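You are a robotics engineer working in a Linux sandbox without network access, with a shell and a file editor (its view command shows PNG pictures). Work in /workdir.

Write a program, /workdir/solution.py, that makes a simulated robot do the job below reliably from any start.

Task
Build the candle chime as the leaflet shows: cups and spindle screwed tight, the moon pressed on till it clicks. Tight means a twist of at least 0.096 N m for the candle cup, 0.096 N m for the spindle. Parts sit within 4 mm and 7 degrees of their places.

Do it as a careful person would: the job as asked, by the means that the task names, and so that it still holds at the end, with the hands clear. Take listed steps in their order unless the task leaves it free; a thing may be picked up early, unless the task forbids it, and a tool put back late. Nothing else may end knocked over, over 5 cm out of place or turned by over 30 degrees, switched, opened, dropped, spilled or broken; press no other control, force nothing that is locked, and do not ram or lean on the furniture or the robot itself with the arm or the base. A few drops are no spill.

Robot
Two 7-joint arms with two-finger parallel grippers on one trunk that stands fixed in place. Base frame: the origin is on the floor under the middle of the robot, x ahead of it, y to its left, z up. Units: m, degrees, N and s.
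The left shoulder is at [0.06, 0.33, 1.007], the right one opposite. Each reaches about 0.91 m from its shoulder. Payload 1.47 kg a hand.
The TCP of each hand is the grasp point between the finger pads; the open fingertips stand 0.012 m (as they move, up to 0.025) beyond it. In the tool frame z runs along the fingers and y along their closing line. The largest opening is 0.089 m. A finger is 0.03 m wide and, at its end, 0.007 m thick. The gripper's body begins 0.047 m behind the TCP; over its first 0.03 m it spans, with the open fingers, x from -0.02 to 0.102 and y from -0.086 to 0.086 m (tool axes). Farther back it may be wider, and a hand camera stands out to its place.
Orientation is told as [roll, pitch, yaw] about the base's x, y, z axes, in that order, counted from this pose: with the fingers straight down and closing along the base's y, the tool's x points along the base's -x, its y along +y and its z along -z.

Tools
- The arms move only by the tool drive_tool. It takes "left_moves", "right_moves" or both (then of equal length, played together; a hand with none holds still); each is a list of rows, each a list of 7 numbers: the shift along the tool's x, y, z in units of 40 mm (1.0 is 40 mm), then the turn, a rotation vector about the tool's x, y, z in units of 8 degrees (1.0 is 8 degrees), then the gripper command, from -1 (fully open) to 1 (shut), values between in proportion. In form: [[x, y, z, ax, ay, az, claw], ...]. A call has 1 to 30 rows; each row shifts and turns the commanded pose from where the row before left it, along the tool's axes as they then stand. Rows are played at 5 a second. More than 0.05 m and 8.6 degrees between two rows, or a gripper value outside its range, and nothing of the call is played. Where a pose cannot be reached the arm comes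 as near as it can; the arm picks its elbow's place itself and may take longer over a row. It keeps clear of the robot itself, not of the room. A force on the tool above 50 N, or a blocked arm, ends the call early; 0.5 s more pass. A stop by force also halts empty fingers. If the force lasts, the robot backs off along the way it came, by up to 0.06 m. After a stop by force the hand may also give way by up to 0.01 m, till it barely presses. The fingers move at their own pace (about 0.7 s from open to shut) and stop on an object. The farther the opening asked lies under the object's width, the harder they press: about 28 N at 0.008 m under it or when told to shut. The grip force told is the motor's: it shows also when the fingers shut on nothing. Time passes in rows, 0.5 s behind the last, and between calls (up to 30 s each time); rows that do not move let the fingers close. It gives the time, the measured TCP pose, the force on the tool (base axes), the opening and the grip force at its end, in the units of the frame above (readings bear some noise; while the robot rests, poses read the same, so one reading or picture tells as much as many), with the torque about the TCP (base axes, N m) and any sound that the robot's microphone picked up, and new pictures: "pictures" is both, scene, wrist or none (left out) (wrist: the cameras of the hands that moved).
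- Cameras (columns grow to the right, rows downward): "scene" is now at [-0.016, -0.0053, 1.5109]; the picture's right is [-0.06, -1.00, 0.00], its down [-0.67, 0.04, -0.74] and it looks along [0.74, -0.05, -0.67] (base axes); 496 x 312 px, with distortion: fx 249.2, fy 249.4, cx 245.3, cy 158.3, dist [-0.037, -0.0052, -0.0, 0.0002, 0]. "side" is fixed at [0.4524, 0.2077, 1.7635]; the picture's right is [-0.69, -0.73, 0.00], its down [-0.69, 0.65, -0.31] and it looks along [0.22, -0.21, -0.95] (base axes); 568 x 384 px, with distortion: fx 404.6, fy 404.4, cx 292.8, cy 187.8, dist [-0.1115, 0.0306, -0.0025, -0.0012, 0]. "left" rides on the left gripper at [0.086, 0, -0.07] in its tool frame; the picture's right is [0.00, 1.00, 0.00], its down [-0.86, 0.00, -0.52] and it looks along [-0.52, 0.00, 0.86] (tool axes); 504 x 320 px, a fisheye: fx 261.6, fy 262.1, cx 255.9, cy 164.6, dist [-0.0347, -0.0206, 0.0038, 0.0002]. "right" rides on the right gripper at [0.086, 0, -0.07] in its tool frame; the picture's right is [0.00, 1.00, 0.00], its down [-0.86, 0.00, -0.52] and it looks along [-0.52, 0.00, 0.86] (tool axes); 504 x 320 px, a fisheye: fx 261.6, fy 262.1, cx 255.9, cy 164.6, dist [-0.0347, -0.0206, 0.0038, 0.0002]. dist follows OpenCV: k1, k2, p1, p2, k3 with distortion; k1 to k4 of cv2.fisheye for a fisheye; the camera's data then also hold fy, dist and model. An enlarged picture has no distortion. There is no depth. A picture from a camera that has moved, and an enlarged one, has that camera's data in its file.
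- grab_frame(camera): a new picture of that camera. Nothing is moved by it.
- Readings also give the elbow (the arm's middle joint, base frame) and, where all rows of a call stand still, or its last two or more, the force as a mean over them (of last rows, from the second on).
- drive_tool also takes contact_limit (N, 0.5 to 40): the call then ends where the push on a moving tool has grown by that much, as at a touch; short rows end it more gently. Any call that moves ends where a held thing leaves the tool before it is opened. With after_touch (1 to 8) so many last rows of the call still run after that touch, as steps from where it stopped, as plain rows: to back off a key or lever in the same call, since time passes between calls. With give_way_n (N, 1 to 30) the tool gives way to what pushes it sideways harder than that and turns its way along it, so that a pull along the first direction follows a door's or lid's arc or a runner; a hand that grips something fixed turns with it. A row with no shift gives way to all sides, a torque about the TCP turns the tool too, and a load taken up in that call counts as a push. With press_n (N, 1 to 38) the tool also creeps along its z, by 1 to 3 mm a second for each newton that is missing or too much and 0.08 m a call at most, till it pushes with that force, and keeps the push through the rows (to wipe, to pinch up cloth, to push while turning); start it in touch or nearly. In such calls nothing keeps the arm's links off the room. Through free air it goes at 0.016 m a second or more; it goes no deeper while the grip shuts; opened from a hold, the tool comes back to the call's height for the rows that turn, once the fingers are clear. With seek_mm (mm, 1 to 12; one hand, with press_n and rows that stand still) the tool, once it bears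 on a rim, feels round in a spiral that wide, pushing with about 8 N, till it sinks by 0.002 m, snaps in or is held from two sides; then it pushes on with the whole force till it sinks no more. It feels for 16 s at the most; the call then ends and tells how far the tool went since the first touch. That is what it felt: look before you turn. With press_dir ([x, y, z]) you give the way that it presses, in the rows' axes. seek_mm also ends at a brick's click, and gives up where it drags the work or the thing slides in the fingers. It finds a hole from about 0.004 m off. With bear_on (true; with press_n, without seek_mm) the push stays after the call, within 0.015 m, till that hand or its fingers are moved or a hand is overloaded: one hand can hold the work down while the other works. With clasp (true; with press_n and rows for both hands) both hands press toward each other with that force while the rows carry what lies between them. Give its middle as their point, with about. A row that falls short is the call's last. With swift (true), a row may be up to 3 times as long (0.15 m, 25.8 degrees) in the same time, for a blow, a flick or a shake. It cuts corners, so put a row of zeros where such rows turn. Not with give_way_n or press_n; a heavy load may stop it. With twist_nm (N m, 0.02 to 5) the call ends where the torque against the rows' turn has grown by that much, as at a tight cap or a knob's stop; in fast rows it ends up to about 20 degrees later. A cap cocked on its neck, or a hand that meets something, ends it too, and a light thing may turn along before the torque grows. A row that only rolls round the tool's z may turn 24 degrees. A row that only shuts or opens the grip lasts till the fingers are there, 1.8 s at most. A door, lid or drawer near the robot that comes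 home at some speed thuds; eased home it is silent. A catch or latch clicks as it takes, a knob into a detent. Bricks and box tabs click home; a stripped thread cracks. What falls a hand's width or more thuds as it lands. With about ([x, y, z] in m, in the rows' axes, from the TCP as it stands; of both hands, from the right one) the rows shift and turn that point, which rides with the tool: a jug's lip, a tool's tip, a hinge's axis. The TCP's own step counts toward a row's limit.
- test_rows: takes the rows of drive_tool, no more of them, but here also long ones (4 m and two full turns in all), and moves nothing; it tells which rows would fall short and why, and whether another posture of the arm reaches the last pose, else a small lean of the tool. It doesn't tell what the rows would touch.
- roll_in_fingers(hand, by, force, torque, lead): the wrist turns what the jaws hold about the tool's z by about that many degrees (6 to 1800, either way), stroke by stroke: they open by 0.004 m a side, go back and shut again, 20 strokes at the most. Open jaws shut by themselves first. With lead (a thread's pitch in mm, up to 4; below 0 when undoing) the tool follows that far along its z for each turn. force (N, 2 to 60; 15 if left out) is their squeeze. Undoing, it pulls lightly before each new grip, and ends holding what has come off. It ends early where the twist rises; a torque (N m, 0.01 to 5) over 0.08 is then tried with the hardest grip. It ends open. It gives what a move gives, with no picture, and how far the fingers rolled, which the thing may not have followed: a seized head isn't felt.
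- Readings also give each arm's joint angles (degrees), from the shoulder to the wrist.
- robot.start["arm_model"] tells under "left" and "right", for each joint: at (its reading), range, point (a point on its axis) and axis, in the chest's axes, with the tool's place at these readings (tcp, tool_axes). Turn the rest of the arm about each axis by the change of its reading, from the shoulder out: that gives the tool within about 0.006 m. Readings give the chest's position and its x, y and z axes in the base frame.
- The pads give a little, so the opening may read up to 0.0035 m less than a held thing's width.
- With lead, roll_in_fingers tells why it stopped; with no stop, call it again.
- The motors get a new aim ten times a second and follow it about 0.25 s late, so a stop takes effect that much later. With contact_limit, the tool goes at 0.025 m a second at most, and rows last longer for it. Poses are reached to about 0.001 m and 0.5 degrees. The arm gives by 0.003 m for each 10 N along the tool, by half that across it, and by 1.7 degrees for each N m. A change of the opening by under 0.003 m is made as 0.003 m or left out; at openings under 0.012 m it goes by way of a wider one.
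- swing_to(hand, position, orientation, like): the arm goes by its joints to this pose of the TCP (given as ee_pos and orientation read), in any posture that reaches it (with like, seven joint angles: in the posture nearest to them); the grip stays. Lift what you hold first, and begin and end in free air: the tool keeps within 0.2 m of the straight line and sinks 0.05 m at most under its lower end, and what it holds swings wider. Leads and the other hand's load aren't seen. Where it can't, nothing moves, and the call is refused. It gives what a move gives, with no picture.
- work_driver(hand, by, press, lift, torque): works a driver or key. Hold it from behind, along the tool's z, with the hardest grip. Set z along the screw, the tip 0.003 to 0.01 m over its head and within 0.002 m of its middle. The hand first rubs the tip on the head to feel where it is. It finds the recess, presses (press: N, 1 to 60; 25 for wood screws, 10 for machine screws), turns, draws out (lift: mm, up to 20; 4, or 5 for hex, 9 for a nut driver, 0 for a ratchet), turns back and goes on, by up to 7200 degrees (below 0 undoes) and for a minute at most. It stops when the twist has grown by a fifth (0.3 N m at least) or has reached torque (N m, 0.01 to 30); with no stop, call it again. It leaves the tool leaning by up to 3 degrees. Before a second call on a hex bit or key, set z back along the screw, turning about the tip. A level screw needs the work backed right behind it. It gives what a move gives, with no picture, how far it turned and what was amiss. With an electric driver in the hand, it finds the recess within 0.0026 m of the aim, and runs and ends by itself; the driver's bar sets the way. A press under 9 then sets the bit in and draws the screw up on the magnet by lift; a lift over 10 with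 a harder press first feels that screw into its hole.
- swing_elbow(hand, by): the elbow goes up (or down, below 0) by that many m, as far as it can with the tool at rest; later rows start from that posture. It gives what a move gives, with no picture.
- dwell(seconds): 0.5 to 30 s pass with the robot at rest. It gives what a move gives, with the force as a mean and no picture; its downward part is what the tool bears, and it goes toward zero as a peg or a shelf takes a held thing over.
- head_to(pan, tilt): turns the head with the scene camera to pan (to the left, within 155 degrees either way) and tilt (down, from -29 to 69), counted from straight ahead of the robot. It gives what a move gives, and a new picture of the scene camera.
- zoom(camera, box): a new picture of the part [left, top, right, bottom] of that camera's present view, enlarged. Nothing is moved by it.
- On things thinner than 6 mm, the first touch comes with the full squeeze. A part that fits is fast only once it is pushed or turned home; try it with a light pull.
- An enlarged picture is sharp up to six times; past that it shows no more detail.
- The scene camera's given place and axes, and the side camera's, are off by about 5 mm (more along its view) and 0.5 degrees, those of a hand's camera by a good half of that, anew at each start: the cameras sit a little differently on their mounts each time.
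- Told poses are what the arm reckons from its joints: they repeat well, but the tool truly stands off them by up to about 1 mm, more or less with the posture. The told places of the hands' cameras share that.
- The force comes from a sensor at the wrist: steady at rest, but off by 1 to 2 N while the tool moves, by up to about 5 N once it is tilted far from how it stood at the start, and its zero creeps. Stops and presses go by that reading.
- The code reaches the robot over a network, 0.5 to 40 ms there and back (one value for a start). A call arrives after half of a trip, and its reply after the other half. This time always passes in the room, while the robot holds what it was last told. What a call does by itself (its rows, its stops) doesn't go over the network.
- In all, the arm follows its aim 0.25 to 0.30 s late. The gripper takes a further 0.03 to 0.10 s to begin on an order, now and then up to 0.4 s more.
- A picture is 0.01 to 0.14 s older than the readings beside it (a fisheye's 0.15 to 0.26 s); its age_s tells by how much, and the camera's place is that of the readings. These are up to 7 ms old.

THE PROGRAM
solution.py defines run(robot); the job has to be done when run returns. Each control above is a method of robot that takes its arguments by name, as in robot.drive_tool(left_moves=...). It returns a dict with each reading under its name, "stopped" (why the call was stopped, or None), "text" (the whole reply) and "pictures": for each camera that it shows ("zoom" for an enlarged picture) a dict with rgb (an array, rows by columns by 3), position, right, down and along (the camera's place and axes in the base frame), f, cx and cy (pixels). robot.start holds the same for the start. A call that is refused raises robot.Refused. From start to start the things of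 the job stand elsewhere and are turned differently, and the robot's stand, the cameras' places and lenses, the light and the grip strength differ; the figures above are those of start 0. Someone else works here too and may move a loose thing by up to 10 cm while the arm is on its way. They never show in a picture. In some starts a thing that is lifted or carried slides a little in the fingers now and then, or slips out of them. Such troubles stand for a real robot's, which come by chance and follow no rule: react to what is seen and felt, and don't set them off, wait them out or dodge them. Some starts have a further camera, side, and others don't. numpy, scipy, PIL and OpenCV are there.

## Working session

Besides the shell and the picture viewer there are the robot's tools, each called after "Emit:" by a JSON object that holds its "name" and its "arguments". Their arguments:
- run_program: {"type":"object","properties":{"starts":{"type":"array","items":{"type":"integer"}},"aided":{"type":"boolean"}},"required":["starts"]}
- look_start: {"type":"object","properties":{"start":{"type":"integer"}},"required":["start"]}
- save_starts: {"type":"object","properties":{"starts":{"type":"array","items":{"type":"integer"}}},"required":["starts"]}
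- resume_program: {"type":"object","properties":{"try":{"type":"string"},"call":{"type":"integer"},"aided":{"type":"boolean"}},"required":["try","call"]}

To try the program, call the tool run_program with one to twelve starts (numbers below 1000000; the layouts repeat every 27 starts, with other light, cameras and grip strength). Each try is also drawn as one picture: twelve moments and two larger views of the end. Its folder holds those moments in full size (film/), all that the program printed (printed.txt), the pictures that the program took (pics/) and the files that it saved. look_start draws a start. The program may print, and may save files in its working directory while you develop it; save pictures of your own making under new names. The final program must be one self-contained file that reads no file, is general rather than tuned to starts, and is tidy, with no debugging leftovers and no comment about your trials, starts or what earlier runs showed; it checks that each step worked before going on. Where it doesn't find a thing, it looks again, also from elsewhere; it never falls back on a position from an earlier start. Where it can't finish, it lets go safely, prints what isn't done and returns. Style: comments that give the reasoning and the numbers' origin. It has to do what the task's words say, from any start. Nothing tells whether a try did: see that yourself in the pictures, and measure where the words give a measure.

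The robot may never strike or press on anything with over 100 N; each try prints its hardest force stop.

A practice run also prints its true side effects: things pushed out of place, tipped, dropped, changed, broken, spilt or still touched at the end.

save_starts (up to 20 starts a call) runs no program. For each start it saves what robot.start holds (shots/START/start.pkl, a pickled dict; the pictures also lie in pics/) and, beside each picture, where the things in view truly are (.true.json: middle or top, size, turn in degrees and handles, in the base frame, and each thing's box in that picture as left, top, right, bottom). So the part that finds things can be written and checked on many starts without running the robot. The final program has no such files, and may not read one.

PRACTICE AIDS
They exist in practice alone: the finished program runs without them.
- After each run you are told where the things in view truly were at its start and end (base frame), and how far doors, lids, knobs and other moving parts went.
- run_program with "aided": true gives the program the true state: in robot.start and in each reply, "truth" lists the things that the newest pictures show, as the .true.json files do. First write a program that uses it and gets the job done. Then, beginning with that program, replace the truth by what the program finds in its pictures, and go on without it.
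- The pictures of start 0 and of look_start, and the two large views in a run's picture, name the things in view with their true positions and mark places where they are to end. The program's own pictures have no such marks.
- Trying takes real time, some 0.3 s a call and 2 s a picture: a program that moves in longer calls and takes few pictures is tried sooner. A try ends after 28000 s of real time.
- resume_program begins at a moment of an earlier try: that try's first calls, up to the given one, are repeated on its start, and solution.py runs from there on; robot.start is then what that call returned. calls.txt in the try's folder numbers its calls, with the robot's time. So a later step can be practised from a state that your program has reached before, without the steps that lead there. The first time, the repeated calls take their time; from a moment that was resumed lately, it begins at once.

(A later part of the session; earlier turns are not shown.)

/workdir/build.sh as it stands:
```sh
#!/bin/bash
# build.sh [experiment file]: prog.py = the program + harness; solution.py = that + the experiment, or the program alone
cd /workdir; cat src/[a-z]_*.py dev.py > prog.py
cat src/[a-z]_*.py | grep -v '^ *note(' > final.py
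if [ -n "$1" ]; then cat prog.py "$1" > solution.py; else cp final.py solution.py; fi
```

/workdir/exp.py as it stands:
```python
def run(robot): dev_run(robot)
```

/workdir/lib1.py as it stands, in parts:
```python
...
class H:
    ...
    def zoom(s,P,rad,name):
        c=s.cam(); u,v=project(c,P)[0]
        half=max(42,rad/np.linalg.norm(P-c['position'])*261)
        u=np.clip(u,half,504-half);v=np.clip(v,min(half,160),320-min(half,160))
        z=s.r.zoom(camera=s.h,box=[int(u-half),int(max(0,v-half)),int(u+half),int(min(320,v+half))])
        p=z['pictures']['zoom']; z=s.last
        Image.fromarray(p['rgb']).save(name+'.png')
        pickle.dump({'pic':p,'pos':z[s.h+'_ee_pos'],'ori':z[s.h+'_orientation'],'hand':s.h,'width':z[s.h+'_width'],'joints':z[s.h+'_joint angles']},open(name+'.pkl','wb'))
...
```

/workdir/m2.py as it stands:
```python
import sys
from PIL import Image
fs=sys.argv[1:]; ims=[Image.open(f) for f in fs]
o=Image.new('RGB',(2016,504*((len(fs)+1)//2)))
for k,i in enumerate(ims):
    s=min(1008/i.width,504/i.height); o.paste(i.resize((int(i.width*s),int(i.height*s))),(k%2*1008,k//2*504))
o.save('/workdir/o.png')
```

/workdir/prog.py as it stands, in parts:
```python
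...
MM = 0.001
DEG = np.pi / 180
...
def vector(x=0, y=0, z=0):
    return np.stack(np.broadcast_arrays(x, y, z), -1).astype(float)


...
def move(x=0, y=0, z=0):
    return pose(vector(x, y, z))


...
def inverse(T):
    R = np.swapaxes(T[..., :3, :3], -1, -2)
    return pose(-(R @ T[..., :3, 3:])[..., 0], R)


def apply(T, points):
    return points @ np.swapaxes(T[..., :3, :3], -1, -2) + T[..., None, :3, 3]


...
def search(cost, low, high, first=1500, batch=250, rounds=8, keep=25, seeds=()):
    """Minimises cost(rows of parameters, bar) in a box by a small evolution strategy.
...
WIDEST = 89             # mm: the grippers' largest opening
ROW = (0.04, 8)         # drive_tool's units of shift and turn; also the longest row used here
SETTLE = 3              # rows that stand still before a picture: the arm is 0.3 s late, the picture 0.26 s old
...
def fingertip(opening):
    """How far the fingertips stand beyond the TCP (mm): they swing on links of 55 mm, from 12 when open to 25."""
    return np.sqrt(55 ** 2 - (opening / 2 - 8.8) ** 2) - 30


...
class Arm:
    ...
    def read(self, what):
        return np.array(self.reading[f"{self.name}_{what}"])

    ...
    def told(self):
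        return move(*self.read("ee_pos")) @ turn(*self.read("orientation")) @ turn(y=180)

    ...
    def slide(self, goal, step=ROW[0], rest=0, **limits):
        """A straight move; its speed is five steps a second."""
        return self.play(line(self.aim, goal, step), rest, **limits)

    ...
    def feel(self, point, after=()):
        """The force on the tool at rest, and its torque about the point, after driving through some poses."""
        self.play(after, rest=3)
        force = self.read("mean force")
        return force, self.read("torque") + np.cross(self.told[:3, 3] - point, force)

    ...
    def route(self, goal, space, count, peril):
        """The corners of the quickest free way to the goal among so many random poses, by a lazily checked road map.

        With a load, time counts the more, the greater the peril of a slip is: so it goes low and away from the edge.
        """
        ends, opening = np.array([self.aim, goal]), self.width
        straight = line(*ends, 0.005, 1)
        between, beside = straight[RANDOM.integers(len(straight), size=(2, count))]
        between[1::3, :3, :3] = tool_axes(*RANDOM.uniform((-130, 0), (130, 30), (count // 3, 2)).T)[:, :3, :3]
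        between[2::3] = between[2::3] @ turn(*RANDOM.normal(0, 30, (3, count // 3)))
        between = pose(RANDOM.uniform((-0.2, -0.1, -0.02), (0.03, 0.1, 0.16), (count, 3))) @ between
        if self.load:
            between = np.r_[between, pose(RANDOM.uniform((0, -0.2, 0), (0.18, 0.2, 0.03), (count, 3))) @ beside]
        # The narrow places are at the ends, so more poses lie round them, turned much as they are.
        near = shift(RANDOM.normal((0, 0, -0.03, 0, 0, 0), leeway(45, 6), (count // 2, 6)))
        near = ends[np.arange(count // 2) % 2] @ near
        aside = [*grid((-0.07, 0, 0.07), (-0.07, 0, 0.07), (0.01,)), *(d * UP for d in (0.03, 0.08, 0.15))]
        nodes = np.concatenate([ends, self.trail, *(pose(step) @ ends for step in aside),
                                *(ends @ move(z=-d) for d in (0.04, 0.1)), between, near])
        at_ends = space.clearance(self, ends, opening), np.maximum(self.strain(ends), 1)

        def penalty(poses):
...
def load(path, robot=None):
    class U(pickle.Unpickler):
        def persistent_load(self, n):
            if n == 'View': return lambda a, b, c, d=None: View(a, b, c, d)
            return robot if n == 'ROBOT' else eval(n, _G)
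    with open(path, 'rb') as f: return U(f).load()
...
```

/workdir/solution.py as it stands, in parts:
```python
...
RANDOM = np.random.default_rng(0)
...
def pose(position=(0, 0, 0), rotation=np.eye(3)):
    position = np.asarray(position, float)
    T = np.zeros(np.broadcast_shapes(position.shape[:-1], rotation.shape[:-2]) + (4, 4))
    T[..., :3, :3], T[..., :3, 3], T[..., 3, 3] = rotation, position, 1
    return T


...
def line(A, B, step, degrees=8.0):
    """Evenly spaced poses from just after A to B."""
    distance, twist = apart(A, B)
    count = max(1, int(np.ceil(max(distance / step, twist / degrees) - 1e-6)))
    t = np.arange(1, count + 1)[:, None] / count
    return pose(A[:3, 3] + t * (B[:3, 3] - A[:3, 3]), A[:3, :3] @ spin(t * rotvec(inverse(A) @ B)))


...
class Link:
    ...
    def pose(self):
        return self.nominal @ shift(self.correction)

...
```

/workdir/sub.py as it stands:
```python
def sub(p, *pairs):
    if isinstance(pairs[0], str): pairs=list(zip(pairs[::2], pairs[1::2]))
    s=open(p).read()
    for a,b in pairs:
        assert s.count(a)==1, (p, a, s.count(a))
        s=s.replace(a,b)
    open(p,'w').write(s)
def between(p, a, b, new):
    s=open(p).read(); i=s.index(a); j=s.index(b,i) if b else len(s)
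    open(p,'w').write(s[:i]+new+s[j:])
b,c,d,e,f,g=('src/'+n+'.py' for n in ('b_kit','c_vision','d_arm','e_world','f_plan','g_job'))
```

```bash
cd /workdir && export OMP_NUM_THREADS=1; python - <<'EOF'
from sub import *
sub(d, '''        straight = line(*ends, 0.005, 1)
        between, beside = straight[RANDOM.integers(len(straight), size=(2, count))]
''', '''        straight = line(*ends, 0.005, 1)
        between, roundabout = (straight[RANDOM.integers(len(straight), size=n)] for n in (count, 3 * count))
''', '''            between = np.r_[between, pose(RANDOM.uniform((0, -0.2, 0), (0.18, 0.2, 0.03), (count, 3))) @ beside]
''', '''            low, high = np.sort(ends[:, :3, 3], 0)
            roundabout[:, :3, 3] = RANDOM.uniform(low - (0, 0.15, 0), high + (0.05, 0.15, 0.03), (3 * count, 3))
            between = np.r_[between, roundabout]
''')
EOF
./build.sh exp.py; cp final_v10.py solution.py; (python u14.py prog > new_b.txt 2>&1 &) ; python u14b.py prog > new.txt 2>&1; sleep 20; grep -h "bell \|cup\|NONE\|ALL" new.txt | cut -c1-140; tail -1 new_b.txt; for f in old.txt new.txt new_b.txt; do grep -o "gap [0-9-]*" $f | sort -k2 -n | head -8 | tr '\n' ' '; echo; done
```

```text
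start60_c22_-340   bell   x0 0.52 rows 17 corners 3 mean 8.0 max 17.0 sum 1.36 gap 6 strain 0.0 t 5.5 n 60
start60_c22_-40    bell   x0 0.52 rows 24 corners 4 mean 4.9 max 19.0 sum 1.18 gap 19 strain 0.2 t 1.4 n 60
start60_c22_49     bell   x0 0.52 rows 25 corners 4 mean 3.4 max 19.4 sum 0.85 gap 18 strain 0.6 t 1.5 n 60
start60_c22_x      bell   x0 0.50 rows 29 corners 4 mean 14.0 max 33.7 sum 4.06 gap 16 strain 1.0 t 5.2 n 60
start60_c23_-40    bell   x0 0.52 rows 19 corners 3 mean 10.5 max 18.0 sum 1.99 gap 16 strain 1.0 t 3.6 n 60
start60_c23_49     bell   x0 0.52 rows 28 corners 5 mean 8.3 max 18.7 sum 2.33 gap 17 strain 1.0 t 6.1 n 60
start60_c23_x      bell   x0 0.70 rows 26 corners 4 mean 7.5 max 15.5 sum 1.95 gap 20 strain 1.0 t 6.2 n 60
start60_c30_x      bell b x0 0.82 rows 9 corners 2 mean 2.8 max 5.8 sum 0.25 gap 20 strain 0.6 t 1.2 n 60
start60_c33_x      cup    x0 0.73 rows 24 corners 5 mean 1.8 max 4.2 sum 0.44 gap 16 strain 0.6 t 8.2 n 60
start60_c35_x      cup    x0 0.56 rows 14 corners 2 mean 2.2 max 3.8 sum 0.31 gap 19 strain 0.0 t 2.9 n 60
start60_c37_x      cup    x0 0.54 rows 12 corners 2 mean 1.9 max 9.3 sum 0.23 gap 18 strain 0.1 t 0.2 n 60
start64_c22_-341   bell   x0 0.51 rows 19 corners 3 mean 19.1 max 29.4 sum 3.62 gap 20 strain 1.0 t 3.2 n 60
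start64_c22_-41    bell   x0 0.52 rows 25 corners 4 mean 4.4 max 20.7 sum 1.10 gap 19 strain 0.3 t 1.9 n 60
start64_c22_48     bell   x0 0.52 rows 21 corners 4 mean 4.4 max 19.0 sum 0.92 gap 17 strain 0.4 t 1.0 n 60
start64_c22_x      bell   x0 0.55 rows 29 corners 4 mean 4.3 max 14.9 sum 1.25 gap 17 strain 0.4 t 8.0 n 60
start64_c23_-341   bell   x0 0.52 rows 21 corners 3 mean 6.6 max 20.4 sum 1.38 gap 15 strain 0.8 t 1.1 n 60
start64_c23_-41    bell   x0 0.52 rows 21 corners 2 mean 11.9 max 18.6 sum 2.49 gap 18 strain 0.8 t 3.1 n 60
start64_c23_48     bell   x0 0.51 rows 31 corners 4 mean 4.0 max 21.9 sum 1.23 gap 15 strain 1.0 t 1.0 n 60
start64_c23_x      bell   x0 0.62 rows 28 corners 4 mean 1.9 max 5.5 sum 0.54 gap 17 strain 1.0 t 1.7 n 60
start64_c30_x      bell b x0 0.82 rows 9 corners 2 mean 2.7 max 5.6 sum 0.24 gap 20 strain 0.7 t 1.4 n 60
start64_c33_x      cup    x0 0.50 rows 14 corners 3 mean 13.3 max 33.8 sum 1.86 gap 17 strain 0.0 t 9.0 n 60
start64_c35_x      cup    x0 0.61 rows 33 corners 3 mean 1.3 max 1.7 sum 0.44 gap 9 strain 0.2 t 7.4 n 60
start64_c37_x      cup    x0 0.56 rows 16 corners 2 mean 1.4 max 4.1 sum 0.22 gap 18 strain 0.0 t 0.2 n 60
ALL [20.96  3.19  6.21 13.32  1.29 17.13  0.5   4.68 60.  ]
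gap 5 gap 5 gap 11 gap 11 gap 11 gap 11 gap 12 gap 13 
gap 6 gap 9 gap 12 gap 13 gap 14 gap 15 gap 15 gap 15 
```

```bash
cd /workdir && export OMP_NUM_THREADS=1; pkill -f u14.py; python - <<'EOF'
from sub import *
sub(d, '''        between, roundabout = (straight[RANDOM.integers(len(straight), size=n)] for n in (count, 3 * count))
''', '''        between, roundabout = straight[RANDOM.integers(len(straight), size=(2, count))]
''', '''            low, high = np.sort(ends[:, :3, 3], 0)
            roundabout[:, :3, 3] = RANDOM.uniform(low - (0, 0.15, 0), high + (0.05, 0.15, 0.03), (3 * count, 3))
            between = np.r_[between, roundabout]
''', '''            between = np.r_[between, pose(RANDOM.uniform((0, -0.2, 0), (0.18, 0.2, 0.03), (count, 3))) @ roundabout]
''')
EOF
./build.sh exp.py; cp final_v10.py solution.py; cat > u16.py <<'EOF'
from prog import *
import glob
for p in sorted(glob.glob('carry/*c2[23]_*.pk')):
    job,i,goal=load(p); arm=job.arms[i]; pl=arm.plan; tip=fingertip(35.5)
    zs=np.linspace(0,9,10); q=apply(inverse(pl.hold), vector(0,0,zs)*MM)/MM
    m=np.minimum(15-abs(q[:,0]), tip-q[:,2])
    print(p[10:-3].ljust(18), 'cost %.1f lean %.0f'%(pl.cost, np.arctan2(pl.hold[2,0],-pl.hold[2,2])/DEG), 'margin to pad edge at z=0..9', m.round(1))
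EOF
python u16.py
```

```text
start60_c22_-340   cost 3.5 lean -43 margin to pad edge at z=0..9 [-2.1 -1.4 -0.7  0.1  0.8  1.5  2.2  3.   3.7  4.4]
start60_c22_-40    cost 0.7 lean 21 margin to pad edge at z=0..9 [0.1 1.1 2.  2.9 3.9 4.8 5.7 6.1 6.5 6.9]
start60_c22_49     cost 1.1 lean 19 margin to pad edge at z=0..9 [-0.   0.9  1.9  2.8  3.8  4.7  5.7  6.5  6.8  7.1]
start60_c22_x      cost 2.5 lean 45 margin to pad edge at z=0..9 [-0.7 -0.   0.7  1.4  2.1  2.8  3.5  4.2  4.9  5.6]
start60_c23_-40    cost 0.7 lean 30 margin to pad edge at z=0..9 [0.1 0.9 1.8 2.5 3.  3.5 4.  4.5 5.  5.5]
start60_c23_49     cost 1.2 lean 32 margin to pad edge at z=0..9 [0.1 0.9 1.7 2.2 2.8 3.3 3.8 4.4 4.9 5.4]
start60_c23_x      cost 2.2 lean 64 margin to pad edge at z=0..9 [-1.5 -0.6  0.3  1.2  1.6  2.   2.5  2.9  3.4  3.8]
start64_c22_-341   cost 2.9 lean 40 margin to pad edge at z=0..9 [-1.1 -0.3  0.4  1.2  2.   2.6  3.3  3.9  4.6  5.2]
start64_c22_-41    cost 0.6 lean 26 margin to pad edge at z=0..9 [-0.2  0.7  1.6  2.1  2.5  3.   3.4  3.8  4.3  4.7]
start64_c22_48     cost 1.1 lean 21 margin to pad edge at z=0..9 [0.4 1.4 2.3 3.2 4.2 5.1 6.  6.4 6.8 7.1]
start64_c22_x      cost 2.2 lean -38 margin to pad edge at z=0..9 [-0.9 -0.1  0.7  1.5  2.3  3.1  3.9  4.7  5.5  6.3]
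start64_c23_-341   cost 0.2 lean -25 margin to pad edge at z=0..9 [0.6 1.5 2.1 2.5 2.9 3.4 3.8 4.2 4.6 5.1]
start64_c23_-41    cost 1.1 lean 31 margin to pad edge at z=0..9 [0.3 1.2 2.  2.6 3.1 3.6 4.1 4.6 5.2 5.7]
start64_c23_48     cost 0.7 lean 17 margin to pad edge at z=0..9 [0.1 1.  2.  2.9 3.9 4.8 5.1 5.4 5.7 6. ]
start64_c23_x      cost 0.3 lean 36 margin to pad edge at z=0..9 [1.  1.6 2.2 2.8 3.4 3.9 4.5 5.1 5.7 6.3]
```

```bash
cd /workdir && pgrep -fa "python u1" ; diff -r src_v10 src; ./build.sh && python lint.py && md5sum solution.py
```

```text
diff -r src_v10/d_arm.py src/d_arm.py
313,314c313,317
<     def route(self, goal, space, count):
<         """The corners of the quickest free way to the goal among so many random poses, by a lazily checked road map."""
---
>     def route(self, goal, space, count, peril):
>         """The corners of the quickest free way to the goal among so many random poses, by a lazily checked road map.
> 
>         With a load, time counts the more, the greater the peril of a slip is: so it goes low and away from the edge.
>         """
316,317c319,320
<         between = line(*ends, 0.005, 1)
<         between = between[RANDOM.integers(len(between), size=count)]
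---
>         straight = line(*ends, 0.005, 1)
>         between, roundabout = straight[RANDOM.integers(len(straight), size=(2, count))]
320a324,325
>         if self.load:
>             between = np.r_[between, pose(RANDOM.uniform((0, -0.2, 0), (0.18, 0.2, 0.03), (count, 3))) @ roundabout]
338,342c343
<             # A load stays over the table and low, above all near the edge, so that a slip is a short fall onto the mat.
<             (x, _, z), (end_x, _, end_z), near_side = poses[:, :3, 3].T, ends[:, :3, 3].T, self.home[0, 3]
<             risk = np.maximum([min(*end_x, near_side) - x, (z - end_z.max()) / 4,
<                                (np.minimum(z - end_z.min() - 0.06, 0.06) + near_side - x) / 4], 0).sum(0)
<             return (np.maximum(wanted - gap, 0) / (6 * MM)) ** 2 + bool(self.load) * (risk / 0.02) ** 2 + 1e4 * fatal
---
>             return (np.maximum(wanted - gap, 0) / (6 * MM)) ** 2 + 1e4 * fatal
346a348,350
>         if self.load:
>             places = nodes[:, :3, 3]
>             costs *= 0.2 + peril(np.linspace(places, places[:, None], 7)).mean(0) / 0.07    # on average, about 1
diff -r src_v10/e_world.py src/e_world.py
43a44,53
>     def peril(self, points):
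>         """Roughly the chance that a part is lost if it slips out at each of the points.
> 
>         It bounces and rolls by about 0.4 of its fall, one time in three toward the table's edge, which may be as
>         little as 30 mm from the tray. And the longer the fall, the likelier it ends where no hand gets at it.
>         """
>         fall = np.maximum(points[..., 2] - self.table - MAT_HEIGHT, 0.01)
>         inside = np.maximum(points[..., 0] - self.tray.pose[0, 3] + TRAY_HALF[0] + 0.03, 0)
>         return np.exp(-inside / (0.4 * fall)) / 3 + fall / 10
> 
87c97
<         corners = arm.route(goal, self.space([arm.aim[:3, 3], goal[:3, 3]], arm), count)
---
>         corners = arm.route(goal, self.space([arm.aim[:3, 3], goal[:3, 3]], arm), count, self.peril)
diff -r src_v10/f_plan.py src/f_plan.py
175c175
< def meeting(plans, kind, middle, space):
---
> def meeting(plans, kind, middle, space, peril):
181,182c181,182
<         # Low, so that a slip is no long fall; and each arm on its own side, so that the forearms don't cross.
<         total = 3 * (rows[:, 2] - middle[2]) + shortfall(space.room(rows[:, :3]) - kind.mesh.radius, 0.01, 0.04)
---
>         # Where a slip does little harm; and each arm on its own side, so that the forearms don't cross.
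>         total = 25 * peril(rows[:, :3]) + shortfall(space.room(rows[:, :3]) - kind.mesh.radius, 0.01, 0.04)
diff -r src_v10/g_job.py src/g_job.py
237c237,238
<                 place = meeting([giver, taker], thing.kind, middle, self.space([middle + 0.2 * UP], without=[thing]))
---
>                 space = self.space([middle + 0.2 * UP], without=[thing])
>                 place = meeting([giver, taker], thing.kind, middle, space, self.peril)
unused arg T wish
unused arg T wish
max line 120 2463
f1d9df3c7ac189ec888df3224499dae4  solution.py
```

```bash
cd /workdir && cp -r src src_v11 && cp solution.py final_v11.py
```

```text
(no output)
```

Emit:
{"name": "run_program", "arguments": {"starts": [18,19,20,21]}}

```text
start 18: the program ran to its end; ended at 1157 s after 563 calls; force stops 0; side effects: none; picture: runs/035_start18/film.png
truly, at the start (base frame, m): chime candle middle [0.587, 0.29, 0.798], turned -90.0 degrees; chime candle middle [0.637, 0.29, 0.798], turned -90.0 degrees; chime candle middle [0.687, 0.29, 0.798], turned -90.0 degrees; chime candle middle [0.737, 0.29, 0.798], turned -90.0 degrees; chime column middle [0.667, 0.22, 0.819], turned -90.0 degrees; bell bar middle [0.837, -0.04, 0.776], turned -90.0 degrees; dome bell middle [0.619, 0.117, 0.757], turned -163.0 degrees; dome bell middle [0.605, -0.206, 0.757], turned -177.0 degrees; star carrier middle [0.782, -0.255, 0.769], turned -90.0 degrees; star striker middle [0.582, -0.375, 0.8], turned -105.0 degrees; star striker middle [0.642, -0.375, 0.8], turned -85.0 degrees; star striker middle [0.702, -0.375, 0.8], turned -65.0 degrees; vane wheel middle [0.792, 0.2, 0.771], turned -90.0 degrees; candle cup middle [0.499, 0.18, 0.753], turned -87.0 degrees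; candle cup middle [0.734, 0.096, 0.764], turned 143.0 degrees; candle cup middle [0.742, -0.378, 0.764], turned 89.0 degrees
truly, at the end (base frame, m): chime candle middle [0.66, 0.168, 0.798], turned -94.0 degrees; chime candle middle [0.71, 0.164, 0.798], turned -94.0 degrees; chime candle middle [0.759, 0.16, 0.798], turned -93.0 degrees; chime candle middle [0.809, 0.156, 0.798], turned -94.0 degrees; chime column middle [0.779, 0.043, 0.769], turned -146.0 degrees; bell bar middle [0.883, -0.18, 0.776], turned -95.0 degrees; dome bell middle [0.678, -0.007, 0.757], turned -168.0 degrees; dome bell middle [0.64, -0.328, 0.757], turned 179.0 degrees; star carrier middle [0.812, -0.39, 0.769], turned -95.0 degrees; star striker middle [0.604, -0.495, 0.8], turned -109.0 degrees; star striker middle [0.663, -0.499, 0.8], turned -89.0 degrees; star striker middle [0.723, -0.503, 0.8], turned -69.0 degrees; vane wheel middle [0.857, 0.062, 0.771], turned -94.0 degrees; candle cup middle [0.699, -0.122, 0.773], turned 77.0 degrees; candle cup middle [0.785, -0.128, 0.773], turned 156.0 degrees; candle cup middle [0.693, -0.208, 0.773], turned 69.0 degrees
trouble: the left hand finds no free way
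trouble: the column has left the fingers
trouble: the base is not to be seen
trouble: the base is not to be seen
trouble: the base is not to be seen
trouble: the base is not to be seen
trouble: the base is not to be seen
trouble: the base is not to be seen
trouble: the base is not to be seen
not done: fit the column, fit the bell bar, fit the spindle, screw the spindle, fit the candle, fit the candle, fit the candle, fit the candle, fit the bell, fit the bell, fit the star carrier, align the star carrier, fit the striker, fit the striker, fit the striker, arrange the star carrier, fit the vane wheel, align the vane wheel, fit the moon, align the moon, press the moon, arrange the star carrier, align the star carrier, align the vane wheel, straighten the moon

start 19: the program ran to its end; ended at 2093 s after 1059 calls; force stops 0; side effects: none; picture: runs/035_start19/film.png
truly, at the start (base frame, m): chime candle middle [0.587, 0.29, 0.798], turned -90.0 degrees; chime candle middle [0.637, 0.29, 0.798], turned -90.0 degrees; chime candle middle [0.687, 0.29, 0.798], turned -90.0 degrees; chime candle middle [0.737, 0.29, 0.798], turned -90.0 degrees; chime column middle [0.667, 0.22, 0.819], turned -90.0 degrees; bell bar middle [0.837, -0.04, 0.776], turned -90.0 degrees; dome bell middle [0.511, 0.239, 0.748], turned 173.0 degrees; dome bell middle [0.527, -0.206, 0.754], turned -160.0 degrees; star carrier middle [0.782, -0.255, 0.769], turned -90.0 degrees; star striker middle [0.582, -0.375, 0.8], turned -105.0 degrees; star striker middle [0.642, -0.375, 0.8], turned -85.0 degrees; star striker middle [0.702, -0.375, 0.8], turned -65.0 degrees; vane wheel middle [0.792, 0.2, 0.771], turned -90.0 degrees; candle cup middle [0.627,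 0.217, 0.764], turned -93.0 degrees; candle cup middle [0.593, 0.105, 0.764], turned -98.0 degrees; candle cup middle [0.642, -0.185, 0.764], turned -121.0 degrees
truly, at the end (base frame, m): chime candle middle [0.735, 0.003, 0.818], turned 117.0 degrees; chime candle middle [0.734, -0.083, 0.818], turned -68.0 degrees; chime candle middle [0.649, 0.002, 0.818], turned -100.0 degrees; chime candle middle [0.649, -0.083, 0.818], turned -123.0 degrees; chime column middle [0.692, -0.04, 0.825], turned 0.0 degrees; bell bar middle [0.692, -0.04, 0.894], turned -91.0 degrees; dome bell middle [0.693, 0.012, 0.893], turned -102.0 degrees; dome bell middle [0.691, -0.091, 0.893], turned 107.0 degrees; star carrier middle [0.682, -0.023, 0.962], turned 29.0 degrees; star striker middle [0.769, -0.041, 0.95], turned -90.0 degrees; star striker middle [0.653, 0.028, 0.95], turned 88.0 degrees; star striker middle [0.652, -0.107, 0.95], turned 89.0 degrees; vane wheel middle [0.691, -0.04, 0.981], turned -46.0 degrees; candle cup middle [0.649, 0.003, 0.773], turned -105.0 degrees; candle cup middle [0.735, 0.003, 0.773], turned -163.0 degrees; candle cup middle [0.734, -0.083, 0.773], turned -75.0 degrees
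the chime is built

start 20: the program ran to its end; ended at 2328 s after 1209 calls; force stops 0; side effects: none; picture: runs/035_start20/film.png
truly, at the start (base frame, m): chime candle middle [0.587, 0.34, 0.798], turned -90.0 degrees; chime candle middle [0.637, 0.34, 0.798], turned -90.0 degrees; chime candle middle [0.687, 0.34, 0.798], turned -90.0 degrees; chime candle middle [0.737, 0.34, 0.798], turned -90.0 degrees; chime column middle [0.667, 0.27, 0.819], turned -90.0 degrees; bell bar middle [0.837, 0.01, 0.776], turned -90.0 degrees; dome bell middle [0.521, 0.09, 0.753], turned -122.0 degrees; dome bell middle [0.516, -0.05, 0.748], turned 179.0 degrees; star carrier middle [0.782, -0.205, 0.769], turned -90.0 degrees; star striker middle [0.582, -0.325, 0.8], turned -105.0 degrees; star striker middle [0.642, -0.325, 0.8], turned -85.0 degrees; star striker middle [0.702, -0.325, 0.8], turned -65.0 degrees; vane wheel middle [0.792, 0.25, 0.771], turned -90.0 degrees; candle cup middle [0.656, 0.422, 0.755], turned -24.0 degrees; candle cup middle [0.615, 0.222, 0.764], turned 4.0 degrees; candle cup middle [0.504, -0.259, 0.753], turned 134.0 degrees
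truly, at the end (base frame, m): chime candle middle [0.734, 0.052, 0.818], turned 100.0 degrees; chime candle middle [0.733, -0.034, 0.818], turned -149.0 degrees; chime candle middle [0.649, 0.053, 0.818], turned -94.0 degrees; chime candle middle [0.647, -0.033, 0.818], turned -97.0 degrees; chime column middle [0.691, 0.01, 0.825], turned -1.0 degrees; bell bar middle [0.691, 0.01, 0.894], turned -87.0 degrees; dome bell middle [0.689, 0.062, 0.893], turned -44.0 degrees; dome bell middle [0.693, -0.042, 0.893], turned 81.0 degrees; star carrier middle [0.71, 0.01, 0.962], turned -91.0 degrees; star striker middle [0.769, 0.009, 0.95], turned -91.0 degrees; star striker middle [0.652, 0.078, 0.95], turned 89.0 degrees; star striker middle [0.651, -0.057, 0.95], turned 90.0 degrees; vane wheel middle [0.691, 0.01, 0.981], turned -136.0 degrees; candle cup middle [0.647, -0.032, 0.773], turned -116.0 degrees; candle cup middle [0.734, 0.053, 0.773], turned -77.0 degrees; candle cup middle [0.648, 0.054, 0.773], turned -102.0 degrees
trouble: the fingers shut to 12 mm instead of 21
the chime is built

start 21: the program ran to its end; ended at 2150 s after 1077 calls; force stops 0; side effects: none; picture: runs/035_start21/film.png
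truly, at the start (base frame, m): chime candle middle [0.587, 0.24, 0.798], turned -90.0 degrees; chime candle middle [0.637, 0.24, 0.798], turned -90.0 degrees; chime candle middle [0.687, 0.24, 0.798], turned -90.0 degrees; chime candle middle [0.737, 0.24, 0.798], turned -90.0 degrees; chime column middle [0.667, 0.17, 0.819], turned -90.0 degrees; bell bar middle [0.837, -0.09, 0.776], turned -90.0 degrees; dome bell middle [0.669, 0.056, 0.757], turned -136.0 degrees; dome bell middle [0.516, -0.296, 0.748], turned 154.0 degrees; star carrier middle [0.782, -0.305, 0.769], turned -90.0 degrees; star striker middle [0.582, -0.425, 0.8], turned -105.0 degrees; star striker middle [0.642, -0.425, 0.8], turned -85.0 degrees; star striker middle [0.702, -0.425, 0.8], turned -65.0 degrees; vane wheel middle [0.792, 0.15, 0.771], turned -90.0 degrees; candle cup middle [0.665, 0.3, 0.755], turned -165.0 degrees; candle cup middle [0.512, -0.055, 0.755], turned -177.0 degrees; candle cup middle [0.6, -0.298, 0.764], turned -37.0 degrees
truly, at the end (base frame, m): chime candle middle [0.733, -0.047, 0.818], turned 132.0 degrees; chime candle middle [0.733, -0.133, 0.818], turned -17.0 degrees; chime candle middle [0.648, -0.047, 0.818], turned -132.0 degrees; chime candle middle [0.647, -0.132, 0.818], turned -145.0 degrees; chime column middle [0.69, -0.09, 0.825], turned -90.0 degrees; bell bar middle [0.69, -0.09, 0.894], turned -92.0 degrees; dome bell middle [0.688, -0.141, 0.893], turned -86.0 degrees; dome bell middle [0.692, -0.037, 0.893], turned 89.0 degrees; star carrier middle [0.709, -0.09, 0.962], turned -92.0 degrees; star striker middle [0.768, -0.092, 0.95], turned -93.0 degrees; star striker middle [0.654, -0.02, 0.95], turned 91.0 degrees; star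 striker middle [0.648, -0.155, 0.95], turned 88.0 degrees; vane wheel middle [0.691, -0.09, 0.981], turned -91.0 degrees; candle cup middle [0.647, -0.133, 0.773], turned -88.0 degrees; candle cup middle [0.734, -0.047, 0.773], turned -115.0 degrees; candle cup middle [0.733, -0.133, 0.773], turned 40.0 degrees
the chime is built
```

View /workdir/runs/035_start18/film.png

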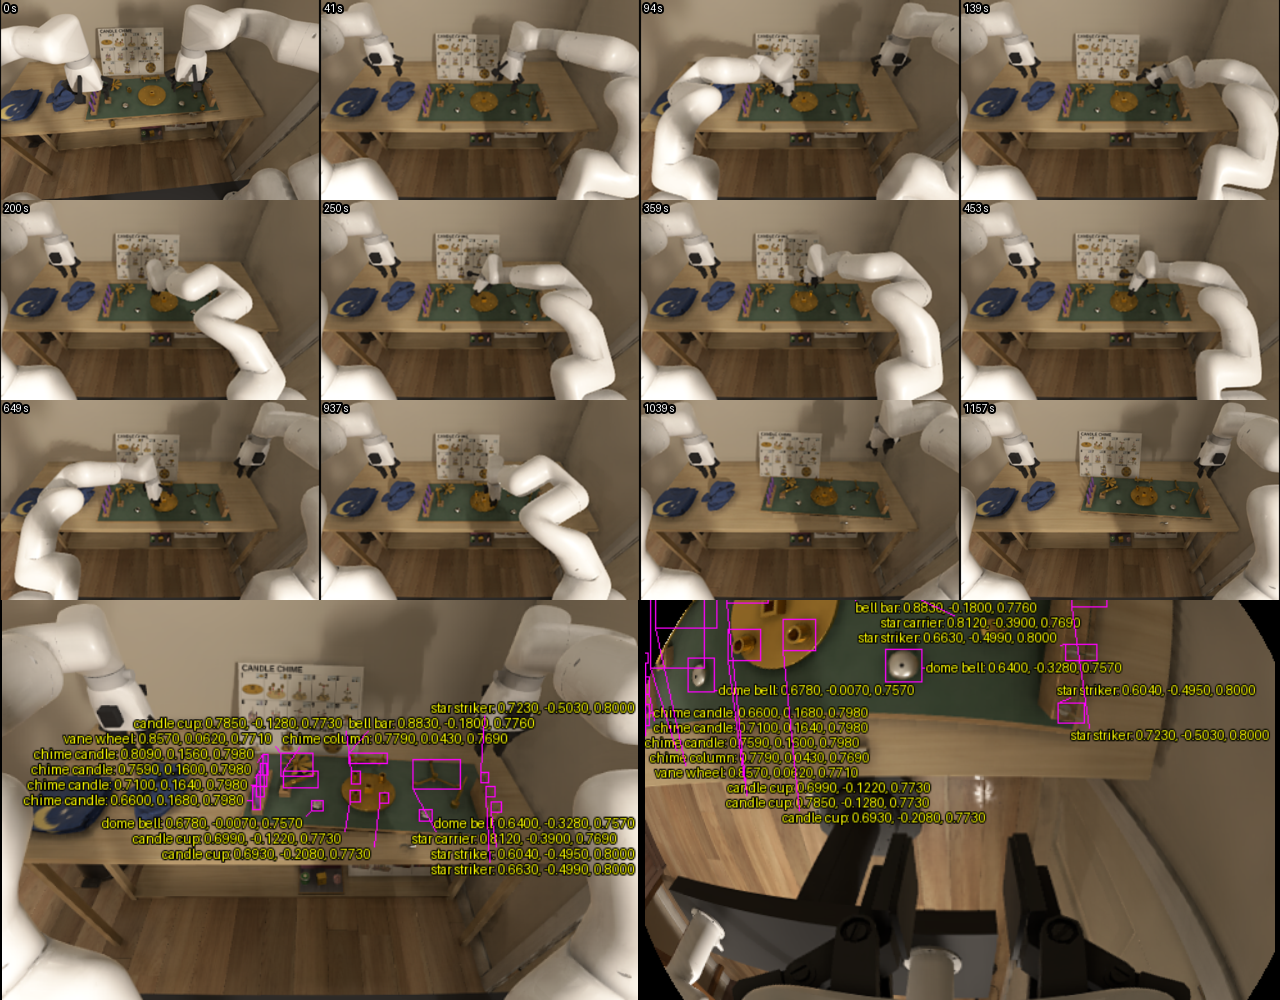

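```bash
cd /workdir; awk '$2>640' runs/035_start18/calls.txt | head -150 | tr '\n' ';' | sed 's/drive_tool/d/g; s/ s / /g'; echo; ls runs/035_start18/pics | grep png | tail -110 | tr '\n' ' '; ls runs/035_start18/film
```

```text
313 644.4 d;314 649.3 d;315 654.2 d;316 659.2 d;317 664.1 d;318 669.2 d;319 670.6 d;320 671.9 d;321 673.3 d;322 674.6 d;323 676.0 d;324 677.3 d;325 678.6 d;326 680.0 d;327 681.1 d;328 682.3 d;329 683.4 d;330 684.5 d;331 685.7 d;332 686.8 d;333 688.0 d;334 690.5 d;335 690.5 zoom;336 690.5 zoom;337 690.6 zoom;338 694.2 d;339 694.2 zoom;340 699.8 d;341 700.5 d;342 703.2 d;343 703.3 zoom;344 704.3 d;345 707.3 d;346 708.8 d;347 709.9 d;348 746.4 d;349 749.4 d;350 754.3 d;351 754.3 zoom;352 754.3 zoom;353 754.4 zoom;354 757.2 d;355 757.2 zoom;356 757.3 zoom;357 757.3 zoom;358 759.4 d;359 761.5 d;360 762.6 d;361 764.2 d;362 765.3 d;363 767.0 d;364 768.2 d;365 769.8 d;366 770.9 d;367 772.3 d;368 773.5 d;369 775.8 d;370 796.7 d;371 818.6 d;372 821.6 d;373 825.1 d;374 829.1 d;375 831.8 d;376 832.6 d;377 834.8 d;378 834.8 zoom;379 834.9 zoom;380 834.9 zoom;381 837.2 d;382 837.2 zoom;383 839.6 d;384 839.6 zoom;385 842.0 d;386 843.9 d;387 843.9 zoom;388 846.6 d;389 846.6 zoom;390 849.2 d;391 856.8 d;392 860.1 d;393 860.1 zoom;394 860.2 zoom;395 860.2 zoom;396 863.4 d;397 863.4 zoom;398 869.5 d;399 870.3 d;400 873.3 d;401 873.3 zoom;402 874.2 d;403 877.2 d;404 878.9 d;405 880.0 d;406 883.4 d;407 885.6 d;408 885.7 zoom;409 885.7 zoom;410 885.7 zoom;411 888.4 d;412 888.4 zoom;413 888.4 zoom;414 888.4 zoom;415 890.5 d;416 892.7 d;417 895.4 d;418 895.5 zoom;419 895.5 zoom;420 895.5 zoom;421 900.2 d;422 900.9 d;423 904.8 d;424 904.8 zoom;425 904.8 zoom;426 905.7 d;427 908.7 d;428 909.8 d;429 911.0 d;430 915.9 d;431 921.3 d;432 926.7 d;433 931.9 d;434 936.9 d;435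 942.0 d;436 947.1 d;437 952.3 d;438 958.0 d;439 963.2 d;440 968.3 d;441 973.9 d;442 977.9 d;443 979.2 d;444 980.6 d;445 981.9 d;446 983.3 d;447 984.4 d;448 985.5 d;449 986.7 d;450 987.6 d;451 988.8 d;452 989.9 d;453 991.1 d;454 993.6 d;455 993.6 zoom;456 993.6 zoom;457 993.6 zoom;458 999.3 d;459 1000.2 d;460 1003.8 d;461 1003.8 zoom;462 1004.9 d;
195_zoom.png 196_zoom.png 204_zoom.png 205_zoom.png 206_zoom.png 211_zoom.png 212_zoom.png 305_zoom.png 306_zoom.png 307_zoom.png 309_zoom.png 314_zoom.png 322_zoom.png 323_zoom.png 324_zoom.png 326_zoom.png 327_zoom.png 328_zoom.png 333_zoom.png 334_zoom.png 335_zoom.png 339_zoom.png 340_zoom.png 377_zoom.png 378_zoom.png 379_zoom.png 381_zoom.png 385_zoom.png 394_zoom.png 395_zoom.png 396_zoom.png 398_zoom.png 399_zoom.png 400_zoom.png 422_zoom.png 423_zoom.png 424_zoom.png 426_zoom.png 429_zoom.png 432_zoom.png 434_zoom.png 438_zoom.png 439_zoom.png 440_zoom.png 442_zoom.png 446_zoom.png 454_zoom.png 455_zoom.png 456_zoom.png 458_zoom.png 459_zoom.png 460_zoom.png 464_zoom.png 465_zoom.png 466_zoom.png 470_zoom.png 471_zoom.png 503_zoom.png 504_zoom.png 505_zoom.png 509_zoom.png 519_zoom.png 520_zoom.png 521_zoom.png 523_zoom.png 525_zoom.png 529_zoom.png 531_zoom.png 533_zoom.png 534_zoom.png 535_zoom.png 537_zoom.png 539_zoom.png 542_zoom.png 544_zoom.png 548_zoom.png 549_zoom.png 550_zoom.png 552_zoom.png 554_zoom.png 557_zoom.png 559_zoom.png 561_zoom.png 562_zoom.png 563_zoom.png 565_zoom.png 567_zoom.png 571_zoom.png 573_zoom.png 575_zoom.png 576_zoom.png 577_zoom.png 579_zoom.png 581_zoom.png 584_zoom.png 586_zoom.png 588_zoom.png 589_zoom.png 590_zoom.png 592_zoom.png 594_zoom.png 597_zoom.png 599_zoom.png 601_zoom.png 602_zoom.png 603_zoom.png 605_zoom.png 607_zoom.png 610_zoom.png 613_zoom.png 00_0s.png
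01_41s.png
02_94s.png
03_139s.png
04_200s.png
05_250s.png
06_359s.png
07_453s.png
08_649s.png
09_937s.png
10_1039s.png
11_1157s.png
```

```bash
cd /workdir && sed -n 457,475p runs/035_start18/calls.txt | tr '\n' ';'; P=runs/035_start18/pics; python m2.py $P/509_zoom.png $P/519_zoom.png $P/523_zoom.png $P/525_zoom.png; cat $P/509_zoom.json; ls $P | sed -n '/509/,/523/p'
```

```text
457 993.6 s zoom;458 999.3 s drive_tool;459 1000.2 s drive_tool;460 1003.8 s drive_tool;461 1003.8 s zoom;462 1004.9 s drive_tool;463 1007.9 s drive_tool;464 1008.8 s drive_tool;465 1010.6 s drive_tool;466 1015.7 s drive_tool;467 1019.2 s drive_tool;468 1022.1 s drive_tool;469 1025.5 s drive_tool;470 1029.4 s drive_tool;471 1029.4 s zoom;472 1029.4 s zoom;473 1029.4 s zoom;474 1032.5 s drive_tool;475 1032.5 s zoom;{"position": [0.6674, 0.1924, 0.9792], "right": [-0.9997, 0.0254, 0.0051], "down": [0.0259, 0.9763, 0.2147], "along": [0.0005, 0.2147, -0.9766], "f": 434.6, "cx": 249.1, "cy": 291.1, "age_s": 0.233}509_zoom.json
509_zoom.png
519_zoom.json
519_zoom.png
520_zoom.json
520_zoom.png
521_zoom.json
521_zoom.png
523_zoom.json
```

View /workdir/o.png

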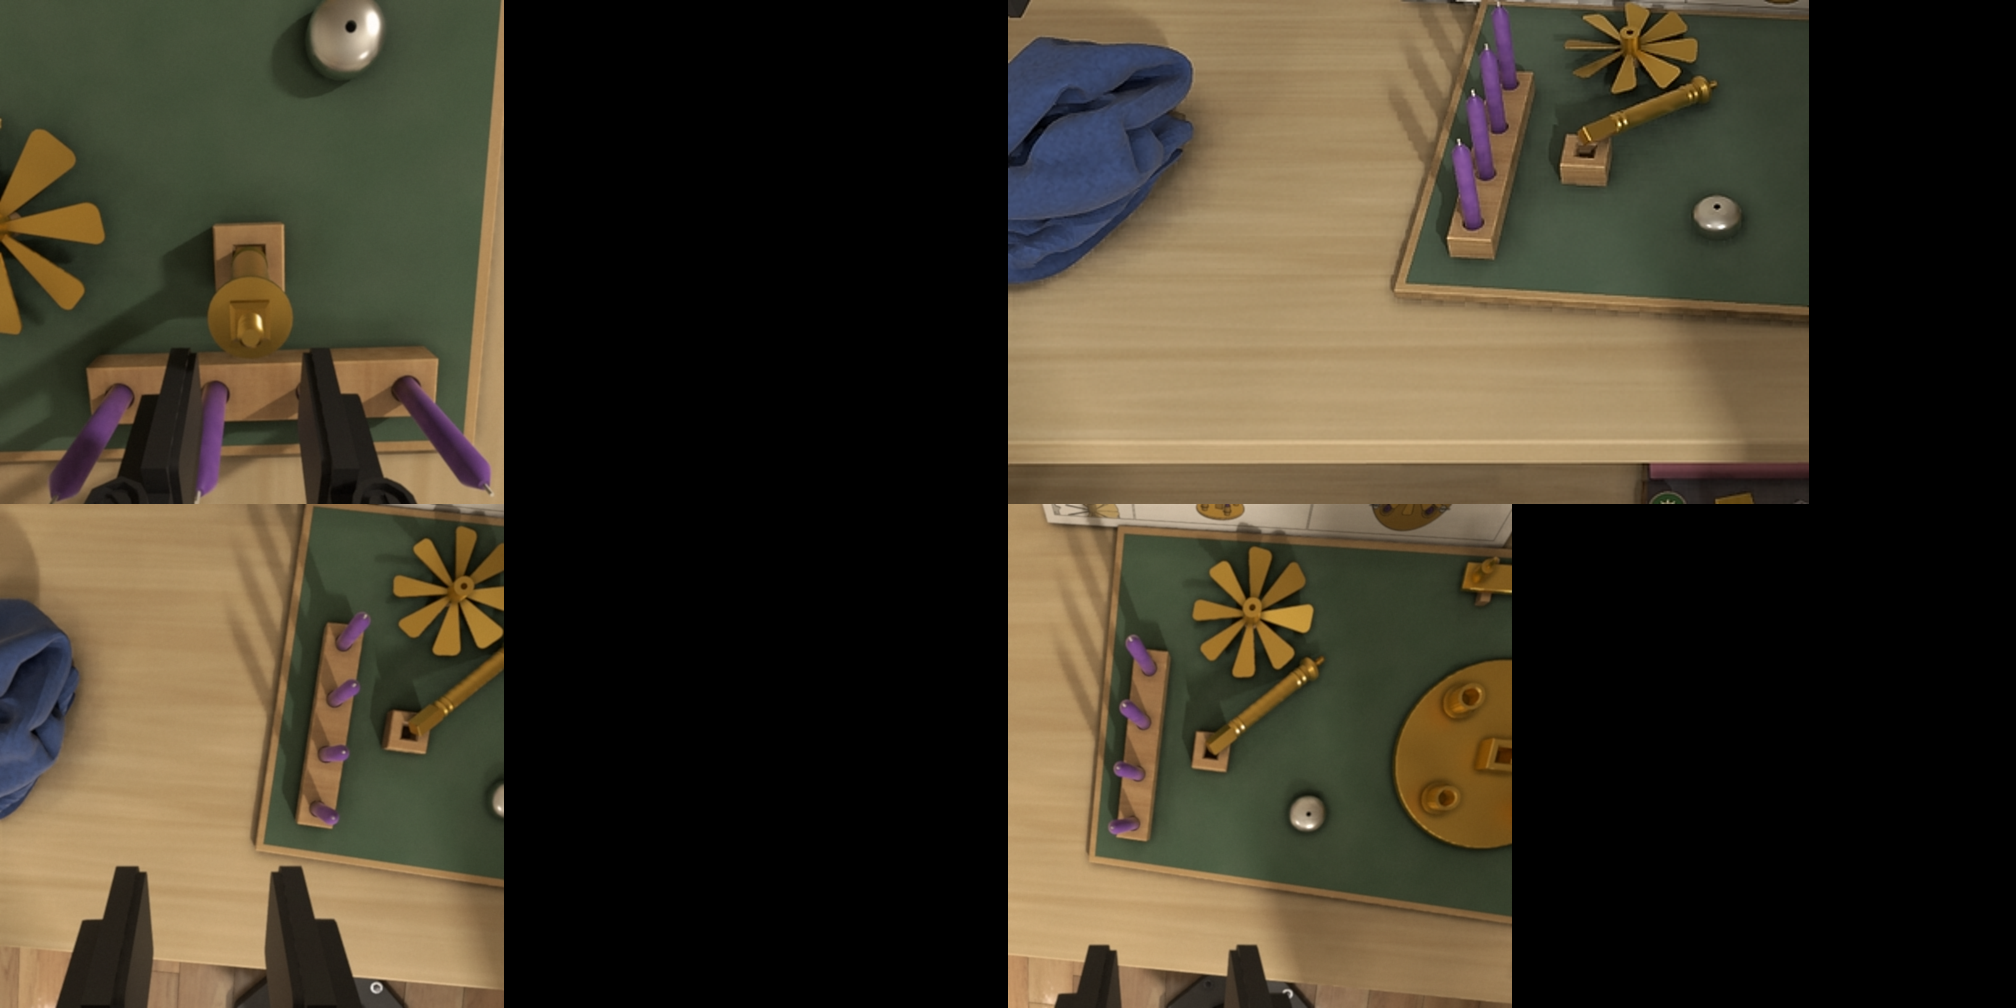

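```bash
cd /workdir && cat > exp_caught.py <<'EOF'

def run(robot):
    import pickle
    st = robot.start
    print({k: st[k] for k in st if k.startswith('left_') or k in ('t', 'stopped')})
    out = robot.grab_frame(camera='left'); out = robot.grab_frame(camera='right')
    robot.zoom(camera='scene', box=[130, 60, 270, 150])
    robot.zoom(camera='left', box=[130, 20, 380, 260])
    arm = Arm.__new__(Arm); arm.robot, arm.name, arm.reading, arm.load, arm.heard = robot, 'left', st, None, ''
    arm.aim, arm.opening = arm.told, 6
    print('rest', arm.feel(arm.aim[:3, 3]), arm.told[:3, 3])
    a0 = arm.aim
    for limit, step in ((3, 2), (5, 25), (8, 25)):
        ok = arm.slide(move(0.01, -0.025, 0) @ a0, step * MM, contact_limit=limit)
        print(limit, step, ok, arm.reading['stopped'], (arm.told - a0)[:3, 3] / MM, arm.read('force'), arm.reading['t'])
        arm.slide(a0, 3 * MM, rest=3); print(' back', arm.read('force'), arm.width)
    robot.zoom(camera='left', box=[130, 20, 380, 260])
EOF
./build.sh exp_caught.py; grep -h "## measure" runs/0[23]*/log.txt | grep -o "'[a-z ]*': ([0-9.]*, [0-9]*)} base.*'held', array(\[[^]]*\])" | python -c "
import sys,re,numpy as np
for l in sys.stdin:
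    v=np.array(re.search(r\"held', array\(\[(.*?)\]\",l)[1].split(','),float)
    if np.hypot(v[0],v[2])>5: print(l[:22], v)
" | head -40
```

```text
'strike': (0.61, 365)} [-6.1  0.2 10.5 -0.1 -0.3  0. ]
'strike': (0.6, 351)}  [-5.7  0.3 10.  -0.1 -0.3  0.1]
'cand': (0.6, 450)} ba [-2.8 -0.2 -6.  -0.2 -8.1  0.9]
'cand': (0.59, 461)} b [-2.9 -0.1 -7.1 -0.1 -9.5  0.8]
'cand': (0.49, 460)} b [ -5.6  -0.2  -7.1   0.2 -15.6   1.1]
'cand': (0.49, 445)} b [ -5.8  -0.8  -8.4   0.3 -17.5   1.9]
'cand': (0.69, 502)} b [ 1.7  0.2 -5.4 -0.3 -0.7  0.1]
'cand': (0.67, 518)} b [ 1.2  0.3 -5.3  0.3 -1.3 -0.3]
'cand': (0.62, 490)} b [ 0.7  0.4 -5.5 -0.4 -5.9 -0.1]
'cand': (0.58, 463)} b [ 0.9  0.6 -6.5 -0.4 -8.6 -0.5]
'cand': (0.56, 483)} b [ 0.7  0.5 -6.8 -0.5 -9.5 -0.4]
'cand': (0.47, 511)} b [-4.9  0.7 -1.1 -0.6 -3.8 -1.4]
'cand': (0.47, 482)} b [-6.   0.8 -2.1 -1.  -5.7 -2.3]
'cand': (0.48, 495)} b [-7.   0.7 -0.8 -1.1 -6.8 -2.8]
'star': (0.76, 1085)}  [-1.9  0.3  7.3  0.2  0.2  0.1]
'star': (0.76, 1060)}  [-1.8  0.3  7.3  0.3  0.2  0.1]
'bell': (0.58, 707)} b [-4.2 -0.1  5.  -0.5 -4.6 -0.4]
'bell': (0.6, 514)} ba [-4.1 -0.2  5.   2.2 -1.9  2.2]
'bell': (0.49, 433)} b [-4.1 -0.   4.9 -1.2  5.9 -1. ]
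'bell': (0.49, 455)} b [-4.2 -0.   4.9 -0.1  5.8 -0.1]
'bell': (0.52, 452)} b [-4.1 -0.   4.8 -0.1  5.2 -0.2]
'bell': (0.49, 514)} b [-2.3  0.6  4.5 -1.   1.3 -0.9]
'bell': (0.5, 594)} ba [-2.8  0.1  4.9  1.4  0.4  1. ]
'colu': (0.74, 1046)}  [  1.1   0.5  -8.   -0.2 -13.8   0.1]
'bell': (0.75, 1010)}  [-5.5 -0.   2.8  1.2 17.5 -1.5]
'bell': (0.78, 1037)}  [-5.5 -0.   2.9  1.2 16.8 -1.5]
```

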